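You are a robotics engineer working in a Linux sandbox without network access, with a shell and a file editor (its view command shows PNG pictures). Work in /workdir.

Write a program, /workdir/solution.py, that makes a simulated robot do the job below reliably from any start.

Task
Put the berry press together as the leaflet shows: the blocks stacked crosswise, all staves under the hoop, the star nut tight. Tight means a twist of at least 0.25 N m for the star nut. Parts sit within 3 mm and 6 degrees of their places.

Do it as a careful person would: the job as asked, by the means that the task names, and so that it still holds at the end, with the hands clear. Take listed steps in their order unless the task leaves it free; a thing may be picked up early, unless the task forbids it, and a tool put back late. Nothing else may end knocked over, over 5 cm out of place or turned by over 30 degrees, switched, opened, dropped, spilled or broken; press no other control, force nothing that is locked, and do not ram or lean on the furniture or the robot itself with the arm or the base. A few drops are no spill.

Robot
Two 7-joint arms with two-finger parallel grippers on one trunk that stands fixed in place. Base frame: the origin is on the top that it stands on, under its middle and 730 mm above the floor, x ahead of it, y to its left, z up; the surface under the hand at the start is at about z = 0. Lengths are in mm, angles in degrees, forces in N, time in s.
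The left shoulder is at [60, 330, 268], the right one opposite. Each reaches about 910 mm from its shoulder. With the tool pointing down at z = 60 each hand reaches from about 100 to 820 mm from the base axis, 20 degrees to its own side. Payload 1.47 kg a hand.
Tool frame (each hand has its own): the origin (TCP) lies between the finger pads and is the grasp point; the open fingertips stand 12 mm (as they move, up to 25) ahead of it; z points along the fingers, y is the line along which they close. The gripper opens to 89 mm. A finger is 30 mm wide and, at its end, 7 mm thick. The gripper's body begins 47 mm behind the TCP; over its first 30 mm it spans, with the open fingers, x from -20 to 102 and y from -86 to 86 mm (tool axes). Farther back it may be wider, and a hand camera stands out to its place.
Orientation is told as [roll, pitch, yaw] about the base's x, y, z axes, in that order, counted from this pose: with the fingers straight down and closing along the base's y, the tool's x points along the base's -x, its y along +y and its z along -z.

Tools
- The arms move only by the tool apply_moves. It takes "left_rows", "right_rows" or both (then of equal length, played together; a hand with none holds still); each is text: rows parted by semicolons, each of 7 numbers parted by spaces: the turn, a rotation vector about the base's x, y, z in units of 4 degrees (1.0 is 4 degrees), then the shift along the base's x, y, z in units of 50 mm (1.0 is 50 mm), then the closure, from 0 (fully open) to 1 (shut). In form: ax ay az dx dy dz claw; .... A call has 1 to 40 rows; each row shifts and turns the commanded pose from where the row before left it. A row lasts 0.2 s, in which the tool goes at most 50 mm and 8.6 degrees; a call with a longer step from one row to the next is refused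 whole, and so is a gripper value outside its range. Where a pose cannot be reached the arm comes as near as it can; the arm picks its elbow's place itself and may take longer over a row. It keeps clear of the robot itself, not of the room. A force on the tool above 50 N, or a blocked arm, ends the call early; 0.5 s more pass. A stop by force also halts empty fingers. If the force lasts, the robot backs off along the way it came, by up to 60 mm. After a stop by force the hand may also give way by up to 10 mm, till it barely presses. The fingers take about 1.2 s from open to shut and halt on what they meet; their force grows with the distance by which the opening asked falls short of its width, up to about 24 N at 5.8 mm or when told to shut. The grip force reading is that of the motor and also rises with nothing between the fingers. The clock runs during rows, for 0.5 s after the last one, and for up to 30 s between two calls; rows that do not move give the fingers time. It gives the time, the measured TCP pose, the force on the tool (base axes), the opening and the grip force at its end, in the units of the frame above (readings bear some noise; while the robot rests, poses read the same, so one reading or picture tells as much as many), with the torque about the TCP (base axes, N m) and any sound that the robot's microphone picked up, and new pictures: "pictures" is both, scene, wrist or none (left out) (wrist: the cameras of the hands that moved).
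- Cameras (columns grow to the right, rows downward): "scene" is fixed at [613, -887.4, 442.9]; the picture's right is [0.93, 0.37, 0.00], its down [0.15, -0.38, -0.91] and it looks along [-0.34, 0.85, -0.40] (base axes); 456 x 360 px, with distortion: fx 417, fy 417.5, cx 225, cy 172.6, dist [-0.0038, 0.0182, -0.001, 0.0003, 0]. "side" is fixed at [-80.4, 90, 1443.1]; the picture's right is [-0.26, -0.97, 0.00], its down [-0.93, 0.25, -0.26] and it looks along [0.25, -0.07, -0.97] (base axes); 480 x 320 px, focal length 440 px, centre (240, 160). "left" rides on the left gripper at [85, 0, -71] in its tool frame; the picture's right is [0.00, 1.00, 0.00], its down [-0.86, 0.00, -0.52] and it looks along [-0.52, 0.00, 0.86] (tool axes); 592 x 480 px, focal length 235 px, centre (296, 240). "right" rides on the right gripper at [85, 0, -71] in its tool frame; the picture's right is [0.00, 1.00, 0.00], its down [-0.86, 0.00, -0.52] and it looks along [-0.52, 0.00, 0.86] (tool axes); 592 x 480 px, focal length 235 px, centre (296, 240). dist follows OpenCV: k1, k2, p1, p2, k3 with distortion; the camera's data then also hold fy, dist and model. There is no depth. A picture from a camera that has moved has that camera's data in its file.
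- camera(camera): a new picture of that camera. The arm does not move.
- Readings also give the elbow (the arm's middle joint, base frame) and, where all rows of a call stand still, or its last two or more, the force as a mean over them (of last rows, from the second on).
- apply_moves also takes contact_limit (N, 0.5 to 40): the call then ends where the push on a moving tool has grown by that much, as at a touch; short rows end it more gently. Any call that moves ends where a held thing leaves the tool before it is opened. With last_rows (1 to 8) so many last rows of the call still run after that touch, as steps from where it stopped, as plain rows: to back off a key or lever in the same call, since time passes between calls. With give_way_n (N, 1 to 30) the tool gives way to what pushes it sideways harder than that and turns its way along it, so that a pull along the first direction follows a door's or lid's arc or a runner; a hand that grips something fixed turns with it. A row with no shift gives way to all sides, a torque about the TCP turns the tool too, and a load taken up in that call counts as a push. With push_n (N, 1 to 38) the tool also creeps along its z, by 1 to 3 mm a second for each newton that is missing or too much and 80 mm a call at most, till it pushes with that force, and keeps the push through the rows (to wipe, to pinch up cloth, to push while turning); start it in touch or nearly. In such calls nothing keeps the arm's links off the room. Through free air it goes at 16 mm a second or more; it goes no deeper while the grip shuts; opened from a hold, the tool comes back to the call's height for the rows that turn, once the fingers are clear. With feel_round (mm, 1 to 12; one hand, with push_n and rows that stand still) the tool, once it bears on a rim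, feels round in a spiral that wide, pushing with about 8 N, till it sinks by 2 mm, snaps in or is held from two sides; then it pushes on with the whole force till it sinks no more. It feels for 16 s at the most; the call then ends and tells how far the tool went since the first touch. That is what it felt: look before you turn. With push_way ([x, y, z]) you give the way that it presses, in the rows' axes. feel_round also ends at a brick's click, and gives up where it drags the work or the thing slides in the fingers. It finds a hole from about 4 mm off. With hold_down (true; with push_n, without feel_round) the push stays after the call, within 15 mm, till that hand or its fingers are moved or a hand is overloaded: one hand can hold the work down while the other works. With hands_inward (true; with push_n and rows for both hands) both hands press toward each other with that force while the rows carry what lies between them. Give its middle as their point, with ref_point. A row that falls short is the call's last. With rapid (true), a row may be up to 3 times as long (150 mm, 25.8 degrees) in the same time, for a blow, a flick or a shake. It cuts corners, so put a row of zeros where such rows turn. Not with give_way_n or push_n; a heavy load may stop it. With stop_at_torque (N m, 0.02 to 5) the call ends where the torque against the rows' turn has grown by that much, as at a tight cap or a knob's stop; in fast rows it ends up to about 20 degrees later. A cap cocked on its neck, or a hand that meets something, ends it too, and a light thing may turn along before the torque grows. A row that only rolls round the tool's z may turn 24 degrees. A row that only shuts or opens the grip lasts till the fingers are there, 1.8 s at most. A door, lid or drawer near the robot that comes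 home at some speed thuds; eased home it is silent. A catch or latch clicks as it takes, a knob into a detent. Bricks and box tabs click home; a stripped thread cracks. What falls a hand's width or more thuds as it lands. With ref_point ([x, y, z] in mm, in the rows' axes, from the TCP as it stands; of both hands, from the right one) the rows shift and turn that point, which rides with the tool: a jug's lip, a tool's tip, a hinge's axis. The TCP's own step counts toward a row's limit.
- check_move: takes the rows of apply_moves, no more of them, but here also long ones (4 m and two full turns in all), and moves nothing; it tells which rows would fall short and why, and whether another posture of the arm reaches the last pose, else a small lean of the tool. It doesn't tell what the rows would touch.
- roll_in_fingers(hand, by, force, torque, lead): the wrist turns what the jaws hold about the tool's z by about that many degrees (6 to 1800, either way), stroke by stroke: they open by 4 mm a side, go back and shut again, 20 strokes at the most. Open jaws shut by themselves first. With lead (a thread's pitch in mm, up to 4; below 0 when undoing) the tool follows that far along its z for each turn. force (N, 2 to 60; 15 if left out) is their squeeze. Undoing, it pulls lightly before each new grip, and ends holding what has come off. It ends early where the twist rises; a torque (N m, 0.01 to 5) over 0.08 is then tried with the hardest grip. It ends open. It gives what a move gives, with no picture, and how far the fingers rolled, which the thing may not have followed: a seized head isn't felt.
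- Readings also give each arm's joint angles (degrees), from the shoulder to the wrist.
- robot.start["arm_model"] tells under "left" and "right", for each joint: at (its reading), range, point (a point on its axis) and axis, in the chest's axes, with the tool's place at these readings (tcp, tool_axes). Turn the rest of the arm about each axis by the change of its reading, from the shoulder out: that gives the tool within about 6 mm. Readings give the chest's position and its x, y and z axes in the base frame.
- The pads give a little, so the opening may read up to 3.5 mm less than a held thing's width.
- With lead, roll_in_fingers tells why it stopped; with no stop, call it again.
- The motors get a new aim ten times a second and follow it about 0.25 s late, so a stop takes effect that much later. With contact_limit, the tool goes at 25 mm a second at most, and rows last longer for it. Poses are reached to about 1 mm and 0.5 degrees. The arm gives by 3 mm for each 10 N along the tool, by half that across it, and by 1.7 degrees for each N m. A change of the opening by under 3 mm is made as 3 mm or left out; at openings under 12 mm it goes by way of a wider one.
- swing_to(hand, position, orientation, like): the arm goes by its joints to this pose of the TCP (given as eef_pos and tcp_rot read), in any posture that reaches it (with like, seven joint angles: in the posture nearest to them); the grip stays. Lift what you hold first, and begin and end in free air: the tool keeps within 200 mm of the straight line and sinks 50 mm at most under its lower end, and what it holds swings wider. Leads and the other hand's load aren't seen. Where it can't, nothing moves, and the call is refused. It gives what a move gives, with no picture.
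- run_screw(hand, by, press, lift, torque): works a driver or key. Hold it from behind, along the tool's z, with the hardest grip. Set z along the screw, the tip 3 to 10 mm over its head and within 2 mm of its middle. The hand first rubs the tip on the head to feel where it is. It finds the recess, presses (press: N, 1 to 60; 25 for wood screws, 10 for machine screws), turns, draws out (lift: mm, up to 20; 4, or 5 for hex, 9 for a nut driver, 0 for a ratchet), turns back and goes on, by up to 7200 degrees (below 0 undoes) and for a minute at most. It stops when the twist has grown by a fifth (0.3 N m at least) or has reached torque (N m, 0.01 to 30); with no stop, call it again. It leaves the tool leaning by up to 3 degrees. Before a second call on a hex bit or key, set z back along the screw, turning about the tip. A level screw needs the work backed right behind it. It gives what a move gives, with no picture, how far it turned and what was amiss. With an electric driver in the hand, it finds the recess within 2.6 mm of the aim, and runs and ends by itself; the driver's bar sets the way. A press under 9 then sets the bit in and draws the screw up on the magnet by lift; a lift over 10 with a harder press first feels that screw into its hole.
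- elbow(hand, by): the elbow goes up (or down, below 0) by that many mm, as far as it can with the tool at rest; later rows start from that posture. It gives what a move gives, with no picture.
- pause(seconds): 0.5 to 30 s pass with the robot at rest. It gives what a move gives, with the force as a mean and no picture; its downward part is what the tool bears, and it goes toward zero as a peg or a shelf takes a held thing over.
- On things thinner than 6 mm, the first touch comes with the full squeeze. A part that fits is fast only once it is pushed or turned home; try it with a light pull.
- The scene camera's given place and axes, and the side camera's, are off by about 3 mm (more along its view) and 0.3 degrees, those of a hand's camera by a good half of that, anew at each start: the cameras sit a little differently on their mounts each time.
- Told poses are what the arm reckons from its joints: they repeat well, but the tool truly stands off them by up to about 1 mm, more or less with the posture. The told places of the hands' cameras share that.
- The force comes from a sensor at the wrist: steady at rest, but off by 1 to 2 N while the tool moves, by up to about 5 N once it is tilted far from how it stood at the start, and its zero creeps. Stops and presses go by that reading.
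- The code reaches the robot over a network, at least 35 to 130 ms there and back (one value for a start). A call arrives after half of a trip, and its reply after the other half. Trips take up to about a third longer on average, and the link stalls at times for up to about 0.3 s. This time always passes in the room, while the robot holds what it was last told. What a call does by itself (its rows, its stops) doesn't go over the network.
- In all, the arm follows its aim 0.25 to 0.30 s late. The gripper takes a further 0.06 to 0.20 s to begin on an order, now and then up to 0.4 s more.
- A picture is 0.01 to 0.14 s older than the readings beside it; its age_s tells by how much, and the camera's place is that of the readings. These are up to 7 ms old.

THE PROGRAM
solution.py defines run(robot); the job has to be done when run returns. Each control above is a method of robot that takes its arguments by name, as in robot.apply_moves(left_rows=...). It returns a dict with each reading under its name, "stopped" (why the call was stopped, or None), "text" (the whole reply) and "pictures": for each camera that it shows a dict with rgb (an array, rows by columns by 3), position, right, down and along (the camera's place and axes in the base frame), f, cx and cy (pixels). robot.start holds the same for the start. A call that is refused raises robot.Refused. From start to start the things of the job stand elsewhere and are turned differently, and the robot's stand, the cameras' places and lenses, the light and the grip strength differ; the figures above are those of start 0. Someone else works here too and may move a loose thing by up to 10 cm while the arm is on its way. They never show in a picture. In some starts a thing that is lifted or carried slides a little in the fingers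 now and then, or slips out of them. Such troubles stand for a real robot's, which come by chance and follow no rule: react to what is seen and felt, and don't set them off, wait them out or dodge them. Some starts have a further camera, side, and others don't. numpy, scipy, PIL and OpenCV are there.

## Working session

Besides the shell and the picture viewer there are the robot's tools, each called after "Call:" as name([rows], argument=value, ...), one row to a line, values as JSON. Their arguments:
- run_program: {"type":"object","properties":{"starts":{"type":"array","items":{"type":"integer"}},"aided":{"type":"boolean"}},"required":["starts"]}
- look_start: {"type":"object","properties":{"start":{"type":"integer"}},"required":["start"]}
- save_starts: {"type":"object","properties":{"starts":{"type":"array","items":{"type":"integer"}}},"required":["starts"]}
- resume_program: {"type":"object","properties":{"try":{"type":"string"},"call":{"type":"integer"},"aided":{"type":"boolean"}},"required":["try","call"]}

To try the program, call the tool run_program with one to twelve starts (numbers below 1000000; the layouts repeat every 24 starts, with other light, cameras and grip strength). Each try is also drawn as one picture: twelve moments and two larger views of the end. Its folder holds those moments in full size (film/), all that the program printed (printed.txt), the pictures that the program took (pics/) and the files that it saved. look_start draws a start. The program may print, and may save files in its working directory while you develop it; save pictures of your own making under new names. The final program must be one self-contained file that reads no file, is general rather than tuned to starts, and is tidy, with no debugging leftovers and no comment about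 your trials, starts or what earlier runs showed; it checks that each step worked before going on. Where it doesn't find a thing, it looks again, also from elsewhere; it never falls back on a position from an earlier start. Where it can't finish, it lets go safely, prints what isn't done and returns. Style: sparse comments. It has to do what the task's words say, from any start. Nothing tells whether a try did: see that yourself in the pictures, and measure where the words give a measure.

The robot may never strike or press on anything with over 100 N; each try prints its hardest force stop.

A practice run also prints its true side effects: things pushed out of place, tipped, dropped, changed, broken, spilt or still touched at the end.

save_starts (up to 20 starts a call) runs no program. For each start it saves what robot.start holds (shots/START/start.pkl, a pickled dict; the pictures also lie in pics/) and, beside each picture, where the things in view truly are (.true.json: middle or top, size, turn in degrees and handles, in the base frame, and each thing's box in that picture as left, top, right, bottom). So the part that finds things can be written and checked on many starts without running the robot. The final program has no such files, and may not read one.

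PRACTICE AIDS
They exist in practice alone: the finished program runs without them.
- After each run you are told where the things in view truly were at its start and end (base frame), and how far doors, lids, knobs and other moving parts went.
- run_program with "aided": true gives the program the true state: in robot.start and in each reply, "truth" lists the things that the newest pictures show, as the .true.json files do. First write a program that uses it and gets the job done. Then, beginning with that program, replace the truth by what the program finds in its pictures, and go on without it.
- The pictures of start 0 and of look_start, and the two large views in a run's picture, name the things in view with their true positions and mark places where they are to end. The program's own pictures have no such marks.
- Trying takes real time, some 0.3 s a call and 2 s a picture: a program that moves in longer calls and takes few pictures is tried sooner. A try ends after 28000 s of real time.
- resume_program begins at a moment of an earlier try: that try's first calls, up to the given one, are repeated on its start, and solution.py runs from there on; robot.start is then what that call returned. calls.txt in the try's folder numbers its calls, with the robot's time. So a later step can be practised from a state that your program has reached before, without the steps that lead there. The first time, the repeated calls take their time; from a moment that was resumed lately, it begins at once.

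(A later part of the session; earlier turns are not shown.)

```bash
cd /workdir; wc -l src/*.py; ./brief 033_start15 | cut -c1-220 | head -150
```

```text
   109 src/a_base.py
   190 src/b_arm.py
   204 src/c_shapes.py
   291 src/d_vision.py
   246 src/e_search.py
   421 src/f_plan.py
    99 src/g_scene.py
    74 src/h_pilot.py
   263 src/i_watch.py
   300 src/j_job.py
  2197 total
== 033_start15
 104   123  173 SURVEY  ['(0.6 1.5 -4.2 1.6 -0.9 1.3)', '(-0.9 -0.7 -0.9 1.2 0.0 0.2)'] missing []
 198   332  409    SOUND ['thud']
 198   332  409 TROUBLE the left arm was stopped on its way
 199   333  410 FIND [array([360.16, 312.39, 200.6 ])]
 228   363  441 SURVEY  ['(0.6 1.5 -4.2 1.6 -0.9 1.3)', '(-0.9 -0.7 -0.9 1.2 0.0 0.2)'] missing []
 249   406  494 PLAN upper blocks 1.0s block (362.8 348.0 18.8) y-105.6 t90.0 sc0.78L left ASIDE to (345.8 334.4 20.8) gap 5.4 26.9 cost 16.2 1.5 10.7 w 74 op 83 86 tilt 29 60
 292   481  581 PLAN upper blocks 0.9s block (38.5 -177.5 13.0) y79.1 t0.0 sc0.75L right ASIDE to (225.9 194.3 20.8) gap 13.1 20.2 cost 7.7 1.8 4.5 w 22 op 44 34 tilt 30 30
 550   928 1300   LOWER the stave does not go in calls 26 height 15.4 side (2.8 -0.0)
 550   928 1300 TROUBLE the stave does not go in
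 551   929 1304   REPLAN put 0
 562   946 1340 FIND [array([328.96,  25.37,  75.65])]
 601   987 1379 AUDIT 5
 601   987 1379 SURVEY  ['(0.6 1.5 -4.2 1.6 -0.9 1.3)', '(-0.9 -0.7 -0.9 1.2 0.0 0.2)'] missing []
 643  1055 1556   LOWER the stave does not go in calls 26 height 15.9 side (2.8 -0.0)
 643  1055 1556 TROUBLE the stave does not go in
 644  1056 1562   REPLAN put 0
 655  1073 1598 FIND [array([328.92,  25.33,  75.65])]
 693  1113 1639 AUDIT 5
 693  1113 1639 SURVEY  ['(0.6 1.5 -4.2 1.6 -0.9 1.3)', '(-0.9 -0.7 -0.9 1.2 0.0 0.2)'] missing []
 735  1183 1794   LOWER the stave does not go in calls 26 height 15.6 side (2.8 -0.0)
 735  1183 1794 TROUBLE the stave does not go in
 736  1184 1797   REPLAN put 0
 741  1192 1811 TROUBLE the stave has met something too early
 742  1192 1814 FIND [array([328.8 ,  25.39,  75.65]), array([225.99, 164.  , 113.7 ]), array([225.99, 164.  , 113.7 ])]
 789  1240 1858 AUDIT 5
 789  1240 1858 SURVEY  ['(0.6 1.5 -4.2 1.6 -0.9 1.3)', '(-0.9 -0.7 -0.9 1.2 0.0 0.2)'] missing []
 789  1240 1858 ABORT 15 seated, best 15
 789  1240 1858 END undone ['staves', 'hoop', 'star nut'] robot time 1740
```

```bash
cd /workdir; cat src/j_job.py
```

```text
# ---------------------------------------------------------------- the job

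PATIENCE = 20
TIGHT, PITCH = 0.45, 1.75
PECKS = np.r_[[vec(0, 0, 0)], polar(1.4, (0, 180, 90, 270)), polar(2.8, (0, 180)), polar(2, (45, 135, 225, 315)), polar(2.8, (90, 270))]


class Job:
    def __init__(self, robot):
        self.robot, self.scene = robot, Scene()
        self.arms = [Arm(robot, name) for name in HANDS]
        self.planner = Planner(self.arms, self.scene)
        self.pilot = Pilot(self.planner)
        self.watch = Watch(self.arms, self.scene, self.pilot)
        self.doubts, self.tries, self.tight = [], 0, False

    def work(self):
        self.watch.survey()
        attempts = collections.Counter()
        while self.scene.undone():
            progress = sum(bool(thing.seat) for thing in self.scene.parts)
            attempts[progress] += 1
            if attempts[progress] > PATIENCE:
                raise Trouble(f'no headway with the {self.scene.undone()[0].name}')
            try:
                self.recover()
                if self.scene.undone():
                    self.step(self.scene.undone()[0])
            except Lost as lost:
                self.doubts.append(lost.things)
            except Trouble:
                pass

    def let_go(self):
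        """Puts down what is still held and takes the hands away."""
        for arm in self.arms:
            for _ in range(3):
                with contextlib.suppress(Trouble):
                    if arm.load and not arm.empty:
                        self.put(arm, self.planner.put_down(arm, []))
        for arm in self.arms:
            with contextlib.suppress(Trouble):
                self.pilot.park(arm)

    def recover(self):
        """Notes what has slipped out of a hand, and finds what is no longer where it was."""
        for arm in self.arms:
            if arm.load:
                arm.grip(0)
                if arm.empty:
                    self.doubts.append([arm.load])
                    self.scene.things.remove(arm.load)
                    arm.load = None
        if self.doubts and not any(arm.load for arm in self.arms):
            self.watch.find_missing([thing.middle for things in self.doubts for thing in things])
            self.doubts.clear()

    def step(self, stage):
        for arm in self.arms:
            if arm.load:
                self.tries += 1
                wanted = arm.load.shape is stage.shape and self.tries < 4 and not self.doubts and not self.scene.intruders(arm.load)
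                return self.put(arm, self.planner.put_down(arm, self.scene.goals(stage) if wanted else []))
        move, self.tries = self.plan(stage), 0
        self.approach(move)
        if isinstance(move, Shove):
            return self.shove(move)
        self.pick(move)
        self.put(move.arm, move.put)

    def plan(self, stage):
        scene, planner = self.scene, self.planner
        things = [thing for thing in scene.all(stage.shape) if not thing.seat]
        if not things:
            raise Lost([])
        intruders = scene.intruders()
        for margin in (3, 1, -1):
            if intruders:
                move = planner.clear_press(intruders, stage, margin)
            else:
                move = planner.next_move(things, scene.goals(stage), margin)
            if move:
                return move
        for arm in self.arms:
            arm.shunned.clear()
        raise Lost(intruders or things)

    def approach(self, move):
        """Brings the fingers down by the thing, after a close look at it."""
        arm, thing, way = move.arm, move.thing, move.pick
        thing.pose = way.pose
        self.pilot.make_way(arm)
        arm.grip(way.opening)
        with arm.trying(way.hand):
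            self.pilot.fly(arm, way.top, way.joints)
            if not arm.reaches(backed_off(way.hand), way.hand):
                raise Trouble(f'the {thing.shape.name} is out of reach this way')
        views = [arm.look()]
        self.watch.confirm(arm, views[0])
        with arm.trying(way.hand):
            arm.go(backed_off(way.hand), contact_limit=8)
            views.append(arm.look())
            self.watch.refine(thing, views)
            hand = thing.pose @ way.grasp.pose
            if self.planner.space(arm, [thing]).gap(hand, way.grasp.width, way.opening) < min(0, way.gap - 1):
                raise Trouble(f'no room for the fingers at the {thing.shape.name}')
            arm.move(backed_off(hand, 35), backed_off(hand, 10), hand, pace=(5, 5, 2.5), contact_limit=4)
            if arm.pose.gap(hand)[0] > 3:
                raise Lost([thing])

    def shove(self, move):
        arm, thing = move.arm, move.thing
        thing.pose, thing.moves = thing.pose.shifted(move.by - 4 * unit(move.by)), thing.moves + 1
        arm.shift(move.by, pace=4, contact_limit=6)
        back = arm.aim.shifted(-3 * unit(move.by))
        arm.go(back, backed_off(back), pace=(3, 10))
        self.check(arm, thing, None)

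    @staticmethod
    def pick(move):
        arm, thing, way = move.arm, move.thing, move.pick
        with arm.trying(way.hand):
            arm.grip(0)
            if not -5 < arm.opening - way.grasp.width < 3:
                arm.grip(way.opening)
                raise Lost([thing])
        arm.load, arm.hold, arm.width, arm.taken = thing, arm.pose.inv() @ thing.pose, arm.opening, way
        arm.hold.t[1] = way.grasp.pose.inv().t[1]
        thing.seat, thing.moves = None, thing.moves + 1
        near = backed_off(arm.aim)
        arm.go(backed_off(arm.aim, 24), near, raised(near, arm.carried), pace=(6, 15, 25))

    def put(self, arm, way):
        thing, stage, seat = arm.load, ASIDE, None
        if isinstance(way.pose, Goal):
            stage, seat = way.pose.stage, way.pose.seat
        screwed = seat and thing.shape is NUT
        way = wound_back(arm, way) if screwed else way
        with arm.trying(way.hand):
            self.pilot.fly(arm, way.top, way.joints)
            if not arm.reaches(way.hand):
                raise Trouble(f'the {thing.shape.name} cannot be put down this way')
        target = self.line_up(arm, way, stage)
        self.lower(arm, target, stage)
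        if seat and not stage.guided:
            self.trim(arm, target)
        if screwed:
            self.screw_on(arm, seat)
        else:
            self.release(arm, way, target)
            self.check(arm, thing, seat)

    def line_up(self, arm, way, stage):
        """Brings the load over its place by sight, and gives the pose that it is to have there."""
        thing, target = arm.load, way.pose.shifted(-EZ * stage.drop)
        in_press = self.scene.press.pose.inv() @ target
        space = self.planner.space(arm, [thing])
        for look in range(4):
            view = arm.look()
            self.watch.follow_load(arm, view)
            if stage is not ASIDE:
                target = self.watch.refine_press([view]) @ in_press
            elif not look and not self.doubts:
                self.watch.confirm(arm, view)
            hand = target @ arm.hold.inv()
            lowest = hand.shifted(EZ * stage.drop)
            if max(lowest.gap(way.hand)) > 2.5:
                if min(space.gap(lowest, way.grasp.width, way.opening), space.ground_gap(lowest, way.grasp.width)) < 0:
                    raise Trouble(f'the {thing.shape.name} has slid in the fingers')
            hover = hand.shifted(EZ * stage.hover)
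            error = max(arm.aim.gap(hover))
            if error > 0.3 and not arm.move(hover, contact_limit=8):
                if stage is ASIDE and arm.pose.gap(hover)[0] < 15:
                    break
                self.doubts.append([self.scene.press if stage is not ASIDE else thing])
                raise Trouble(f'the {thing.shape.name} has met something too early')
            if error < 2:
                break
        return target

    def lower(self, arm, target, stage):
        """Feels the load down into its place, trying all round where it catches on an edge."""
        tare, start = arm.force, arm.aim
        floor = start.t[2] - (arm.load.pose.t[2] - target.t[2]) - 25
        touches = []
        for peck in PECKS @ turn(EZ, heading(start.R[:, 0])).T:
            if touches:
                arm.go(*(Pose((*xy, max(touches) + 2.5), start.R) for xy in (arm.aim.t[:2], (start.t + peck)[:2])), pace=3)
            for _ in range(4):
                self.touch_down(arm, floor, 7 if touches and stage.guided else 3.5)
                side = (arm.force - tare) * (1, 1, 0)
                if norm(side) > 1.5:
                    arm.shift(unit(side) * min(1.5, norm(side) / 5))
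                if arm.load.pose.t[2] - target.t[2] < stage.drop:
                    return
                touches.append(arm.pose.t[2])
                if touches[-1] > min(touches[:-1], default=np.inf) - 1 and norm(side) < 1.5:
                    break
            if not stage.guided:
                return
        self.doubts.append([self.scene.press])
        raise Trouble(f'the {arm.load.shape.name} does not go in')

    @staticmethod
    def touch_down(arm, floor, force=3.5):
        arm.shift(EZ * (floor - arm.aim.t[2]), pace=1.3, contact_limit=force)
        if arm.empty:
            raise Trouble(f'the {arm.load.shape.name} has slipped out')

    def trim(self, arm, target):
        """Sets the load down anew as long as the hand has come down beside its aim."""
        for _ in range(3):
            error = (target.t - arm.load.pose.t) * (1, 1, 0)
            if norm(error) < 0.8:
                return
            arm.move(arm.aim.shifted(2 * EZ), arm.aim.shifted(2 * EZ + 0.8 * error), pace=2, contact_limit=5)
            self.touch_down(arm, arm.aim.t[2] - 8)

    @staticmethod
    def release(arm, way, target):
        thing, arm.load = arm.load, None
        thing.pose, thing.level = Pose((*thing.pose.t[:2], target.t[2]), target.R), True
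        arm.grip(way.opening)
        arm.go(backed_off(arm.aim, 24), backed_off(arm.aim), pace=(6, 13))

    def check(self, arm, thing, seat):
        """Looks how the thing has come to lie; from all round, if it is not plainly in its seat."""
        views, released = [arm.look()], thing.pose
        if self.watch.review(thing, views) and thing.level:
            if not seat or np.less(misfit(thing, self.watch.refine_press(views) @ seat), GOOD_FIT).all():
                thing.seat = seat
                return
        thing.pose, thing.level = released, True
        if seat:
            self.watch.audit(self.watch.press_views(arm))
        if not seat or not self.watch.complete():
            raise Lost([thing])

    def screw_on(self, arm, seat):
        """Starts the nut on the thread, runs it down and makes sure that it has come to bear."""
        nut, home = arm.load, self.scene.press.pose @ seat
        arm.move(*(arm.aim.turned(turn(EZ, -by), nut.pose.t) for by in (90, 180, 270)), push_n=4, stop_at_torque=0.3)
        held_at = arm.pose.t[2]
        arm.shift(EZ * 5, pace=1, contact_limit=4)
        if arm.empty or arm.pose.t[2] > held_at + 3:
            raise Trouble('the star nut did not take the thread')
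        arm.load, nut.pose, nut.seat = None, home, seat
        for _ in range(3):
            for _ in range(6):
                arm.roll(900, torque=TIGHT, lead=PITCH)
                if 'rose to the torque' in (arm.stopped or '') or 'shut on nothing' in (arm.stopped or ''):
                    break
            tight, grip = 'rose to the torque' in (arm.stopped or ''), arm.aim
            excess = self.feel_top(arm, home.t[2] + NUT_HEIGHT)
            if excess < -10:
                nut.seat = None
                raise Lost([nut])
            self.tight = tight and excess < 4
            if self.tight:
                return
            arm.grip(70)
            arm.go(grip, pace=3, contact_limit=8)
            if tight:
                arm.roll(-360, torque=2 * TIGHT, lead=-PITCH)
        arm.go(backed_off(arm.aim), pace=8)

    @staticmethod
    def feel_top(arm, height):
        """Touches what is under the hand with shut fingers, and tells how far that stands above a height."""
        arm.go(backed_off(arm.aim), pace=8)
        above = arm.aim
        arm.grip(0)
        arm.shift(EZ * (height - 12 + reach(0) - above.t[2]), pace=1.3, contact_limit=3)
        excess = arm.pose.t[2] - reach(0) - height
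        arm.go(above, pace=8)
        return excess


def wound_back(arm, way):
    """The same way with the wrist turned back, so that it has nearly a whole turn ahead."""
    sense = np.sign(arm.chain.forward(way.joints[None])[3][0, 6, 2])
    back = 150 - sense * way.joints[6]
    spin = turn(EZ, back), way.pose.t
    wound = Way(way.pose.turned(*spin), way.grasp, way.cost)
    wound.opening, wound.top, wound.joints = way.opening, way.top.turned(*spin), way.joints + sense * back * np.eye(7)[6]
    return wound


ASIDE = Stage('aside', None, [], 12, 0, guided=False)


def run(robot):
    job = Job(robot)
    try:
        job.work()
    except Trouble as trouble:
        print(f'Stopped: {trouble}.')
    job.let_go()
    undone = [stage.name for stage in job.scene.undone()] + ['tightening the star nut'] * (not job.tight)
    print('Not done: ' + ', '.join(undone) if undone else 'The press is put together and the star nut is tight.')
```

```bash
cd /workdir; cat src/a_base.py src/b_arm.py src/c_shapes.py
```

```text
"""Assembles the berry press as its leaflet shows, guided by the hand cameras and the wrist force."""
import collections
import contextlib
import functools
import itertools

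import cv2
import numpy as np
from scipy.spatial import cKDTree
from scipy.spatial.transform import Rotation

HANDS = ('left', 'right')
EX, EY, EZ = np.eye(3)
DOWN = np.diag([-1.0, 1.0, -1.0])


class Trouble(Exception):
    """A step did not work out."""


class Lost(Trouble):
    """Things are not where, or as, they were thought to be."""

    def __init__(self, things):
        super().__init__('could not make out or take hold of: ' + (', '.join(thing.shape.name for thing in things) or 'a part'))
        self.things = things


# ---------------------------------------------------------------- geometry

def vec(*values):
    return np.array(values, float)


def norm(v):
    return np.linalg.norm(v, axis=-1)


def unit(v):
    return v / (norm(v)[..., None] + 1e-12)


def turn(axis, degrees):
    return Rotation.from_rotvec(unit(np.asarray(axis, float)) * np.radians(degrees)).as_matrix()


def rotvec(R):
    return Rotation.from_matrix(R).as_rotvec(degrees=True)


def from_rotvec(degrees):
    return Rotation.from_rotvec(degrees, degrees=True).as_matrix()


def angle(a, b):
    return np.degrees(np.arccos(np.clip(unit(a) @ unit(b), -1, 1)))


def heading(v):
    return np.degrees(np.arctan2(v[1], v[0]))


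def polar(radius, degrees, z=0.0):
    a = np.radians(degrees)
    return np.stack(np.broadcast_arrays(radius * np.cos(a), radius * np.sin(a), z), -1)


class Pose:
    def __init__(self, t=(0, 0, 0), R=np.eye(3)):
        self.t = np.array(t, float)
        self.R = np.array(R, float)

    def __call__(self, points):
        return np.asarray(points, float) @ self.R.T + self.t

    def __matmul__(self, other):
        return Pose(self(other.t), self.R @ other.R)

    def local(self, points):
        return (np.asarray(points, float) - self.t) @ self.R

    def inv(self):
        return Pose(-self.t @ self.R, self.R.T)

    def shifted(self, by):
        return Pose(self.t + by, self.R)

    def turned(self, R, about):
        return Pose(about + R @ (self.t - about), R @ self.R)

    def toward(self, other, share):
        step = from_rotvec(rotvec(other.R @ self.R.T) * share)
        return Pose(self.t + (other.t - self.t) * share, step @ self.R)

    def gap(self, other):
        return norm(other.t - self.t), norm(rotvec(other.R @ self.R.T))


def flat(x, y, z, yaw=0.0):
    return Pose((x, y, z), turn(EZ, yaw))


def hand_down(yaw, pitch=0.0):
    return turn(EZ, yaw) @ turn(EY, pitch) @ DOWN


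def box_distance(points, half):
    d = np.abs(points) - half
    return norm(np.maximum(d, 0)) + np.minimum(d.max(-1), 0)
# ---------------------------------------------------------------- arms

FULL_OPENING = 89.0
LINK_RADIUS, SELF_GAP = 55.0, 58.0
SPHERE = np.concatenate([polar(np.cos(a), np.arange(0, 360, 24), np.sin(a)) for a in np.linspace(-1.2, 1.2, 7)])
CAMERA = vec(85, 0, -71)


def reach(opening):
    """How far the fingertips stand ahead of the TCP."""
    return np.sqrt(55.0 ** 2 - (opening / 2 - 9) ** 2) - 30


def hand_at(tip, R, opening):
    return Pose(tip - R[:, 2] * reach(opening), R)


class Chain:
    """Kinematics of one arm, for many postures at once."""

    def __init__(self, start, name):
        model = start['arm_model'][name]
        chest = Pose(start['chest position'], np.transpose(start['chest axes']))
        self.home = vec(*model['at'])
        self.limits = np.array(model['range'], float)
        self.points = chest(model['point'])
        self.axes = unit(np.array(model['axis'], float) @ chest.R.T)
        self.skew = np.cross(np.eye(3), self.axes[:, None, :])
        self.tool = Pose(chest(model['tcp']), Rotation.from_matrix(chest.R @ np.transpose(model['tool_axes'])).as_matrix())

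    def forward(self, joints):
        a = np.radians(joints - self.home)[..., None, None]
        turns = np.eye(3) + np.sin(a) * self.skew + (1 - np.cos(a)) * (self.skew @ self.skew)
        R, t = np.tile(np.eye(3), (len(joints), 1, 1)), np.zeros((len(joints), 3))
        points, axes = np.empty((2, len(joints), 7, 3))
        for i in range(7):
            points[:, i], axes[:, i] = R @ self.points[i] + t, R @ self.axes[i]
            R = R @ turns[:, i]
            t = points[:, i] - R @ self.points[i]
        return R @ self.tool.t + t, R @ self.tool.R, points, axes

    def pose(self, joints):
        t, R, _, _ = self.forward(joints[None])
        return Pose(t[0], R[0])

    def solve(self, poses, seed=None):
        """Elbow-up postures for these tool poses, and whether each is reached."""
        goal_t, goal_R = np.array([p.t for p in poses]), np.array([p.R for p in poses])
        if seed is None:
            joints = np.tile(vec(0, -10, 0, 115, 0, 70, 0), (len(poses), 1))
            for i, wanted in ((0, goal_t - 200 * goal_R[:, :, 2] - self.points[0]), (6, goal_R[:, :, 0] + 0.5 * goal_R[:, :, 2])):
                t, R, _, axes = self.forward(joints)
                now = R[:, :, 0] if i else t - self.points[0]
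                joints[:, i] += np.sign(axes[:, i, 2]) * (heading(wanted.T) - heading(now.T))
                joints[:, i] = (joints[:, i] + 180) % 360 - 180
        else:
            joints = np.broadcast_to(seed, (len(poses), 7)).astype(float)
        for step in range(40):
            t, R, points, axes = self.forward(joints)
            error = np.c_[(goal_t - t) / 300, np.radians(rotvec(goal_R @ R.transpose(0, 2, 1)))]
            J = np.concatenate([np.cross(axes, t[:, None] - points) / 300, axes], 2)
            J[:, 6] *= (np.abs(joints[:, 6:]) < 170) | (joints[:, 6:] * np.sum(J[:, 6] * error, 1, keepdims=True) < 0)
            inverse = J @ np.linalg.inv(J.transpose(0, 2, 1) @ J + 3e-4 * np.eye(6))
            change = np.degrees(inverse @ error[..., None])
            if seed is None and step < 25:
                wish = -joints * vec(0, 0, 0.5, 0, 0.1, 0, 0)
                change += (np.eye(7) - inverse @ J.transpose(0, 2, 1)) @ wish[..., None]
            size = np.abs(change).max(1)
            joints += change[..., 0] * np.minimum(1, 20 / (size + 1e-9))
            joints = np.clip(joints, self.limits[:, 0] + 4, self.limits[:, 1] - 4)
            if size.max() < 0.02:
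                break
        return joints, norm(error) < 0.004


def links(points):
    """Middles of the balls that fill an arm, from the shoulder out."""
    joints = points[:, [1, 2, 3, 5, 6]]
    return np.concatenate([np.linspace(joints[:, k], joints[:, k + 1], n, axis=1) for k, n in enumerate((8, 2, 9, 3))], 1)


class Arm:
    def __init__(self, robot, name):
        self.robot, self.name = robot, name
        self.side = 1 if name == 'left' else -1
        self.chain, self.mount = Chain(robot.start, name), Mount()
        self.claw, self.width = 0.0, 0.0
        self.load = self.hold = self.taken = None
        self.shunned = []
        self.home = Pose((270, 470 * self.side, 350), hand_down(-80 * self.side))
        self.home_joints = self.chain.solve([self.home])[0][0]
        balls = links(self.chain.forward(self.home_joints[None])[2])[0]
        balls = np.r_[balls, balls[:1] - np.outer((40, 80, 120), EZ)]
        self.home_skin = np.r_[(balls[:, None] + (LINK_RADIUS + SELF_GAP) * SPHERE).reshape(-1, 3),
                               self.home(hand_corners(FULL_OPENING).reshape(-1, 3))]
        self.read(robot.start)
        self.aim = self.pose

    def read(self, reply):
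        def value(key):
            return np.array(reply[f'{self.name}_{key}'], float)

        self.pose = Pose(value('eef_pos'), Rotation.from_euler('xyz', value('tcp_rot'), degrees=True).as_matrix() @ DOWN)
        self.joints, self.opening = value('joint angles'), float(value('opening'))
        self.force, self.stopped = value('wrist_force'), reply.get('stopped')
        if self.load:
            self.load.pose = self.pose @ self.hold
        return reply

    @property
    def carried(self):
        return self.hold(self.load.shape.skin) if self.load else np.empty((0, 3))

    @property
    def empty(self):
        return self.opening < self.width - 5

    @contextlib.contextmanager
    def trying(self, hand):
        """A hand pose that leads to trouble is not planned again."""
        try:
            yield
        except Trouble:
            if not (self.load and self.empty):
                self.shunned.append(hand)
            raise

    def rows(self, poses):
        steps = [np.r_[rotvec(b.R @ a.R.T) / 4, (b.t - a.t) / 50, self.claw] for a, b in zip(poses, poses[1:])]
        return {f'{self.name}_rows': ';'.join(' '.join(f'{v:.5f}' for v in step) for step in steps)}

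    def move(self, *path, pace=30.0, rest=0, **options):
        """Goes straight through these poses, at so many mm a row; true if nothing stopped the arm."""
        poses = [self.aim]
        for goal, step in zip(path, np.broadcast_to(pace, len(path))):
            start = poses[-1]
            distance, degrees = start.gap(goal)
            count = int(max(1, np.ceil(distance / step), np.ceil(degrees / min(8, 1 + step / 4))))
            poses += [start.toward(goal, (k + 1) / count) for k in range(count)]
        poses += poses[-1:] * rest
        for first in range(0, len(poses) - 1, 40):
            part = poses[first:first + 41]
            self.read(self.robot.apply_moves(**self.rows(part), **options))
            self.aim = self.pose if 'push_n' in options else part[-1]
            if self.stopped:
                passed = [a.toward(b, share) for a, b in zip(part, part[1:]) for share in np.linspace(0, 1, 11)]
                nearest = min(passed, key=lambda pose: sum(pose.gap(self.pose)))
                self.aim = nearest if nearest.gap(self.pose)[0] < 4 else self.pose
                return False
        return True

    def shift(self, by, **options):
        return self.move(self.aim.shifted(by), **options)

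    def go(self, *path, **options):
        """A move through free air that has to arrive."""
        if not self.move(*path, **options) or max(self.pose.gap(path[-1])) > 3:
            raise Trouble(f'the {self.name} hand did not get through')

    def reaches(self, *path):
        return 'every row is in reach' in self.robot.check_move(**self.rows([self.aim, *path]))['text']

    def set_opening(self, opening):
        """The fingers go there with the next move."""
        self.claw = float(np.clip(1 - opening / FULL_OPENING, 0, 1))

    def grip(self, opening):
        self.set_opening(opening)
        self.move(rest=1)

    def swing(self, pose, joints):
        angles = Rotation.from_matrix(pose.R @ DOWN).as_euler('xyz', degrees=True)
        try:
            self.read(self.robot.swing_to(hand=self.name, position=pose.t.tolist(), orientation=angles.tolist(), like=joints.tolist()))
        except self.robot.Refused:
            return False
        self.aim = pose
        if self.stopped or max(self.pose.gap(pose)) > 4:
            self.aim = self.pose
            raise Trouble(f'the {self.name} arm was stopped on its way')
        return True

    def roll(self, by, **options):
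        self.read(self.robot.roll_in_fingers(hand=self.name, by=by, force=20, **options))
        self.aim = self.pose
        self.set_opening(self.opening)

    def look(self):
        picture = self.robot.camera(camera=self.name)['pictures'][self.name]
        return View(picture, self.mount, self.pose, self.opening)
# ---------------------------------------------------------------- shapes

MAT, MAT_HALF = 8.0, vec(163.5, 419)
SLOT_RADIUS, SLOT_FLOOR, RING_TOP, SPINDLE_TOP = 64.0, 28.2, 43.0, 125.3
NUT_HEIGHT = 47.0


class Shape:
    """A thing's edges (to see it), skin points (to keep clear of it) and inner boxes (which hide others)."""

    def __init__(self, name, count=1, colour=None, convincing=0.5):
        self.name, self.count, self.colour, self.convincing = name, count, colour, convincing
        self.points, self.tangents, self.skin = np.empty((3, 0, 3))
        self.faces, self.solids = np.empty((2, 0, 2, 3))
        self.smooth = np.empty(0, bool)

    def line(self, start, end, faces, step, smooth=False):
        length = norm(end - start)
        count = max(4 if length > 10 else 1, round(length / step))
        self.points = np.r_[self.points, start + np.outer((np.arange(count) + 0.5) / count, end - start)]
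        self.tangents = np.r_[self.tangents, [unit(end - start)] * count]
        self.faces = np.r_[self.faces, [faces] * count]
        self.smooth = np.r_[self.smooth, [smooth] * count]

    def wall(self, corners, low, high, step=5.0):
        """A round wall, which shows an edge only where it turns away from the eye."""
        outward = unit(np.cross(np.roll(corners, -1, 0) - corners, EZ))
        for corner, faces in zip(corners, zip(np.roll(outward, 1, 0), outward)):
            self.line(corner + low * EZ, corner + high * EZ, faces, step, smooth=True)
        return self

    def outline(self, corners, z, step=6.0, up=EZ, closed=True):
        """A level edge that runs with the material on its left."""
        corners = corners + z * EZ
        for a, b in list(zip(corners, np.roll(corners, -1, 0)))[:None if closed else -1]:
            outward = unit(np.cross(b - a, EZ))
            self.line(a, b, (up, outward), step)
        return self

    def pad(self, corners, low, high, step=4.0):
        """Skin on the walls and the top of a convex prism."""
        middle = corners.mean(0)
        rim = np.concatenate([np.linspace(a, b, int(norm(b - a) / step) + 1, endpoint=False)
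                              for a, b in zip(corners, np.roll(corners, -1, 0))])
        walls = [rim + z * EZ for z in np.linspace(low, high, int((high - low) / step / 1.5) + 2)]
        rings = np.linspace(0, 1, int(norm(rim - middle).min() / step / 2) + 1, endpoint=False)
        top = [middle + share * (rim[::2] - middle) + high * EZ for share in rings]
        self.skin = np.concatenate([self.skin, *walls, *top])
        return self

    def rings(self, radii, z):
        self.skin = np.concatenate([self.skin] + [circle(radius, step=4) + z * EZ for radius in radii])
        return self

    def solid(self, half_x, half_y, low, high, x=0.0, y=0.0):
        self.solids = np.r_[self.solids, [[(x, y, (low + high) / 2), (half_x, half_y, (high - low) / 2)]]]
        return self

    def middle(self):
        return (self.skin.min(0) + self.skin.max(0)) / 2

    def radius(self):
        return norm(self.skin - self.middle).max()

    def core(self):
        """Points a little under the skin."""
        inside = self.middle + np.clip(self.skin - self.middle, -self.inset, self.inset)
        return inside[::1 + len(inside) // 300]

    def inset(self):
        return np.maximum(np.ptp(self.skin, axis=0) / 2 - 3, 0)

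    def box(self, size, step=7.0, skin_step=4.0, rounding=0.6):
        self.half = vec(*size) / 2
        x, y, z = self.half - rounding
        corners = oblong(x, y)
        self.outline(corners, z, step).outline(corners, -z, step, up=-EZ)
        for corner in corners:
            self.line(corner - z * EZ, corner + z * EZ, np.diag(np.sign(corner))[:2], step)
        x, y, z = self.half
        return self.pad(oblong(x, y), -z, z, skin_step).solid(x, y, -z, z)


def wooden(low, high, r, g, b):
    hue = np.degrees(np.arctan2(g - b, r - g))
    return np.sum((hue > low) & (hue < high) & (r - b > 0.07 * (r + g + b))) / (0.9 * len(r) + 1)


def colourless(r, g, b):
    return np.sum(np.abs(r - b) < 0.1 * (r + g + b + 30)) / (0.42 * len(r) + 1)


def oblong(x, y):
    return vec((x, y, 0), (-x, y, 0), (-x, -y, 0), (x, -y, 0))


def circle(radius, first=0.0, last=360.0, step=5.0):
    count = max(12, int(np.radians(abs(last - first)) * radius / step))
    return polar(radius, np.linspace(first, last, count, endpoint=abs(last - first) < 360))


def make_press():
    press = Shape('base', convincing=0.3)
    press.outline(circle(79.1, step=8), RING_TOP, 8).outline(polar(54.2, np.arange(360, 0, -18)), RING_TOP, 9)
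    for k in range(10):
        slot = flat(0, 0, 0, 36 * k)(oblong(6.35, 15.9)[::-1] + SLOT_RADIUS * EX)
        press.outline(slot, RING_TOP, 7)
    press.outline(circle(97.2, -168, 168, 8), 41.2, 8, closed=False)
    press.outline(circle(91.7, 168, -168, 8), 41.2, 8, closed=False)
    for side in (-1, 1):
        wall = oblong(12, 2) + vec(-109, 15.5 * side, 0)
        press.outline(wall, 41.2, 4).pad(wall, 25, 42)
    press.wall(circle(4.9), 50, SPINDLE_TOP - 2, 8).outline(circle(4.8), SPINDLE_TOP).pad(circle(5), SLOT_FLOOR, SPINDLE_TOP)
    press.pad(circle(97), 10, SLOT_FLOOR).rings((54, 62, 70, 79, 92, 97), RING_TOP).rings((54, 97), 36)
    return press.solid(68, 68, 15, SLOT_FLOOR)


def make_plate():
    arc = circle(50.7, 1, 179)
    notch = vec((-14.9, 0.7, 0), (-5.7, 12.15, 0), (5.7, 12.15, 0), (14.9, 0.7, 0))
    outline = np.r_[arc, notch]
    return Shape('half plate', 2, convincing=0.46).outline(outline, 16).outline(outline, 0, 7, up=-EZ).pad(arc, 0, 16).solid(32, 12, 0, 16, y=25)


def make_nut():
    angles = np.arange(0, 360, 7.5)
    lobes = polar(22.9 + 1.83 * np.cos(np.radians(6 * angles)), angles)
    nut = Shape('star nut', 1, colourless, 0.35).outline(lobes, 46).outline(lobes, 30.5, up=-EZ).outline(circle(13, step=4), 0, up=-EZ)
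    nut.wall(circle(13, step=4), 1, 21, 4).wall(polar(24.6, np.arange(0, 360, 60)), 32, 45, 4)
    return nut.pad(lobes, 28, NUT_HEIGHT).pad(circle(13), 0, 28).solid(14, 14, 28, 45).solid(20, 6, 31, 45).solid(6, 20, 31, 45)


def make_rack():
    rack = Shape('rack', 2, convincing=0.42).box((270, 32, 20), 10, rounding=0)
    for k in range(-2, 3):
        rack.outline(oblong(16.5, 6.7)[::-1] + 54 * k * EX, 10, 8)
    return rack


PRESS, PLATE, NUT, RACK = make_press(), make_plate(), make_nut(), make_rack()
STRAINER = Shape('strainer').outline(circle(52), 3).outline(circle(10.6, step=3), 19).outline(circle(6.1)[::-1], 19)
STRAINER.pad(circle(52), 0, 3).pad(circle(10.6), 3, 19).solid(36, 36, 0, 3)
DISC = Shape('thrust disc').outline(circle(29, step=3), 10).outline(circle(29, step=4), 0, up=-EZ)
DISC.outline(circle(8)[::-1], 10).pad(circle(29), 0, 10).solid(20, 20, 0, 10)
HOOP = Shape('hoop').outline(circle(77.6), 18).outline(circle(56.5)[::-1], 18).outline(circle(77.6, step=8), 0, 8, up=-EZ)
HOOP.rings([77.6], 0).rings([77.6], 9).rings((56.5, 67, 77.6), 18)
BLOCK = Shape('block', 4, functools.partial(wooden, 4, 35)).box((74, 22, 26), 6)
STAVE = Shape('stave', 10, functools.partial(wooden, 22, 80), 0.53).box((31, 12, 100), 6, rounding=0.75)
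BOARD = Shape('leaflet', convincing=0.42).box((420, 305, 4), 12, 5, 0).solid(210, 150, -80, 1)
BOARD_SLOPE = 60.0
UNDERLAY = Shape('mat', convincing=0.3).outline(oblong(*MAT_HALF), MAT, 15)
UNDERLAY.skin = Shape('rim').outline(oblong(*MAT_HALF), MAT, 4).points



def make_stand():
    """The robot's camera mast and the feet of its arms."""
    stand = Shape('stand').pad(circle(46), 0, 55).pad(oblong(74, 26) - 6 * EX, 60, 105, 6).pad(circle(30) - 30 * EX, 100, 300, 8)
    for y in (-330, 330):
        stand.pad(circle(64) + (60, y, 0), 0, 13).pad(circle(52) + (60, y, 0), 13, 150, 6)
        stand.pad(circle(64) + (60, y, 0), 150, 330, 8).solid(42, 42, 14, 300, 60, y)
    return stand.solid(32, 32, 0, 85).solid(74, 26, 85, 104, -6)


STAND = make_stand()


class Thing:
    def __init__(self, shape, pose, score=0.0):
        self.shape, self.pose, self.score = shape, pose, score
        self.seat, self.moves, self.level = None, 0, False

    @property
    def skin(self):
        return self.pose(self.shape.skin)

    @property
    def middle(self):
        return self.pose(self.shape.middle)


def hand_boxes(opening):
    """Middles and half sizes of the boxes that enclose the gripper; the first four are the fingers."""
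    gap, tip = opening / 2, reach(opening)
    spans = [((-15, side * gap, tip - back), (15, side * (gap + thick), tip - front))
             for front, back, thick in ((0, 10, 7), (10, 40, 12)) for side in (-1, 1)]
    spans += [((-15, side * min(gap, 20), -60), (15, side * (gap + thick), tip - front))
              for front, thick in ((40, 24), (55, 41)) for side in (-1, 1)]
    spans += [((-20, -53, -72), (26, 53, -47)), ((-28, -53, -85), (30, 53, -72)), ((-38, -53, -160), (38, 53, -85)),
              ((-58, -18, -115), (-35, 18, -80)), ((70, -15, -98), (104, 15, -60)), ((35, -8, -125), (85, 8, -85))]
    spans = np.array(spans, float)
    return spans.mean(1), np.abs(spans[:, 1] - spans[:, 0]) / 2


CORNERS = np.array(list(itertools.product((-1, 1), repeat=3)), float)


def hand_corners(opening):
    middles, halves = hand_boxes(opening)
    return middles[:, None] + halves[:, None] * CORNERS
```

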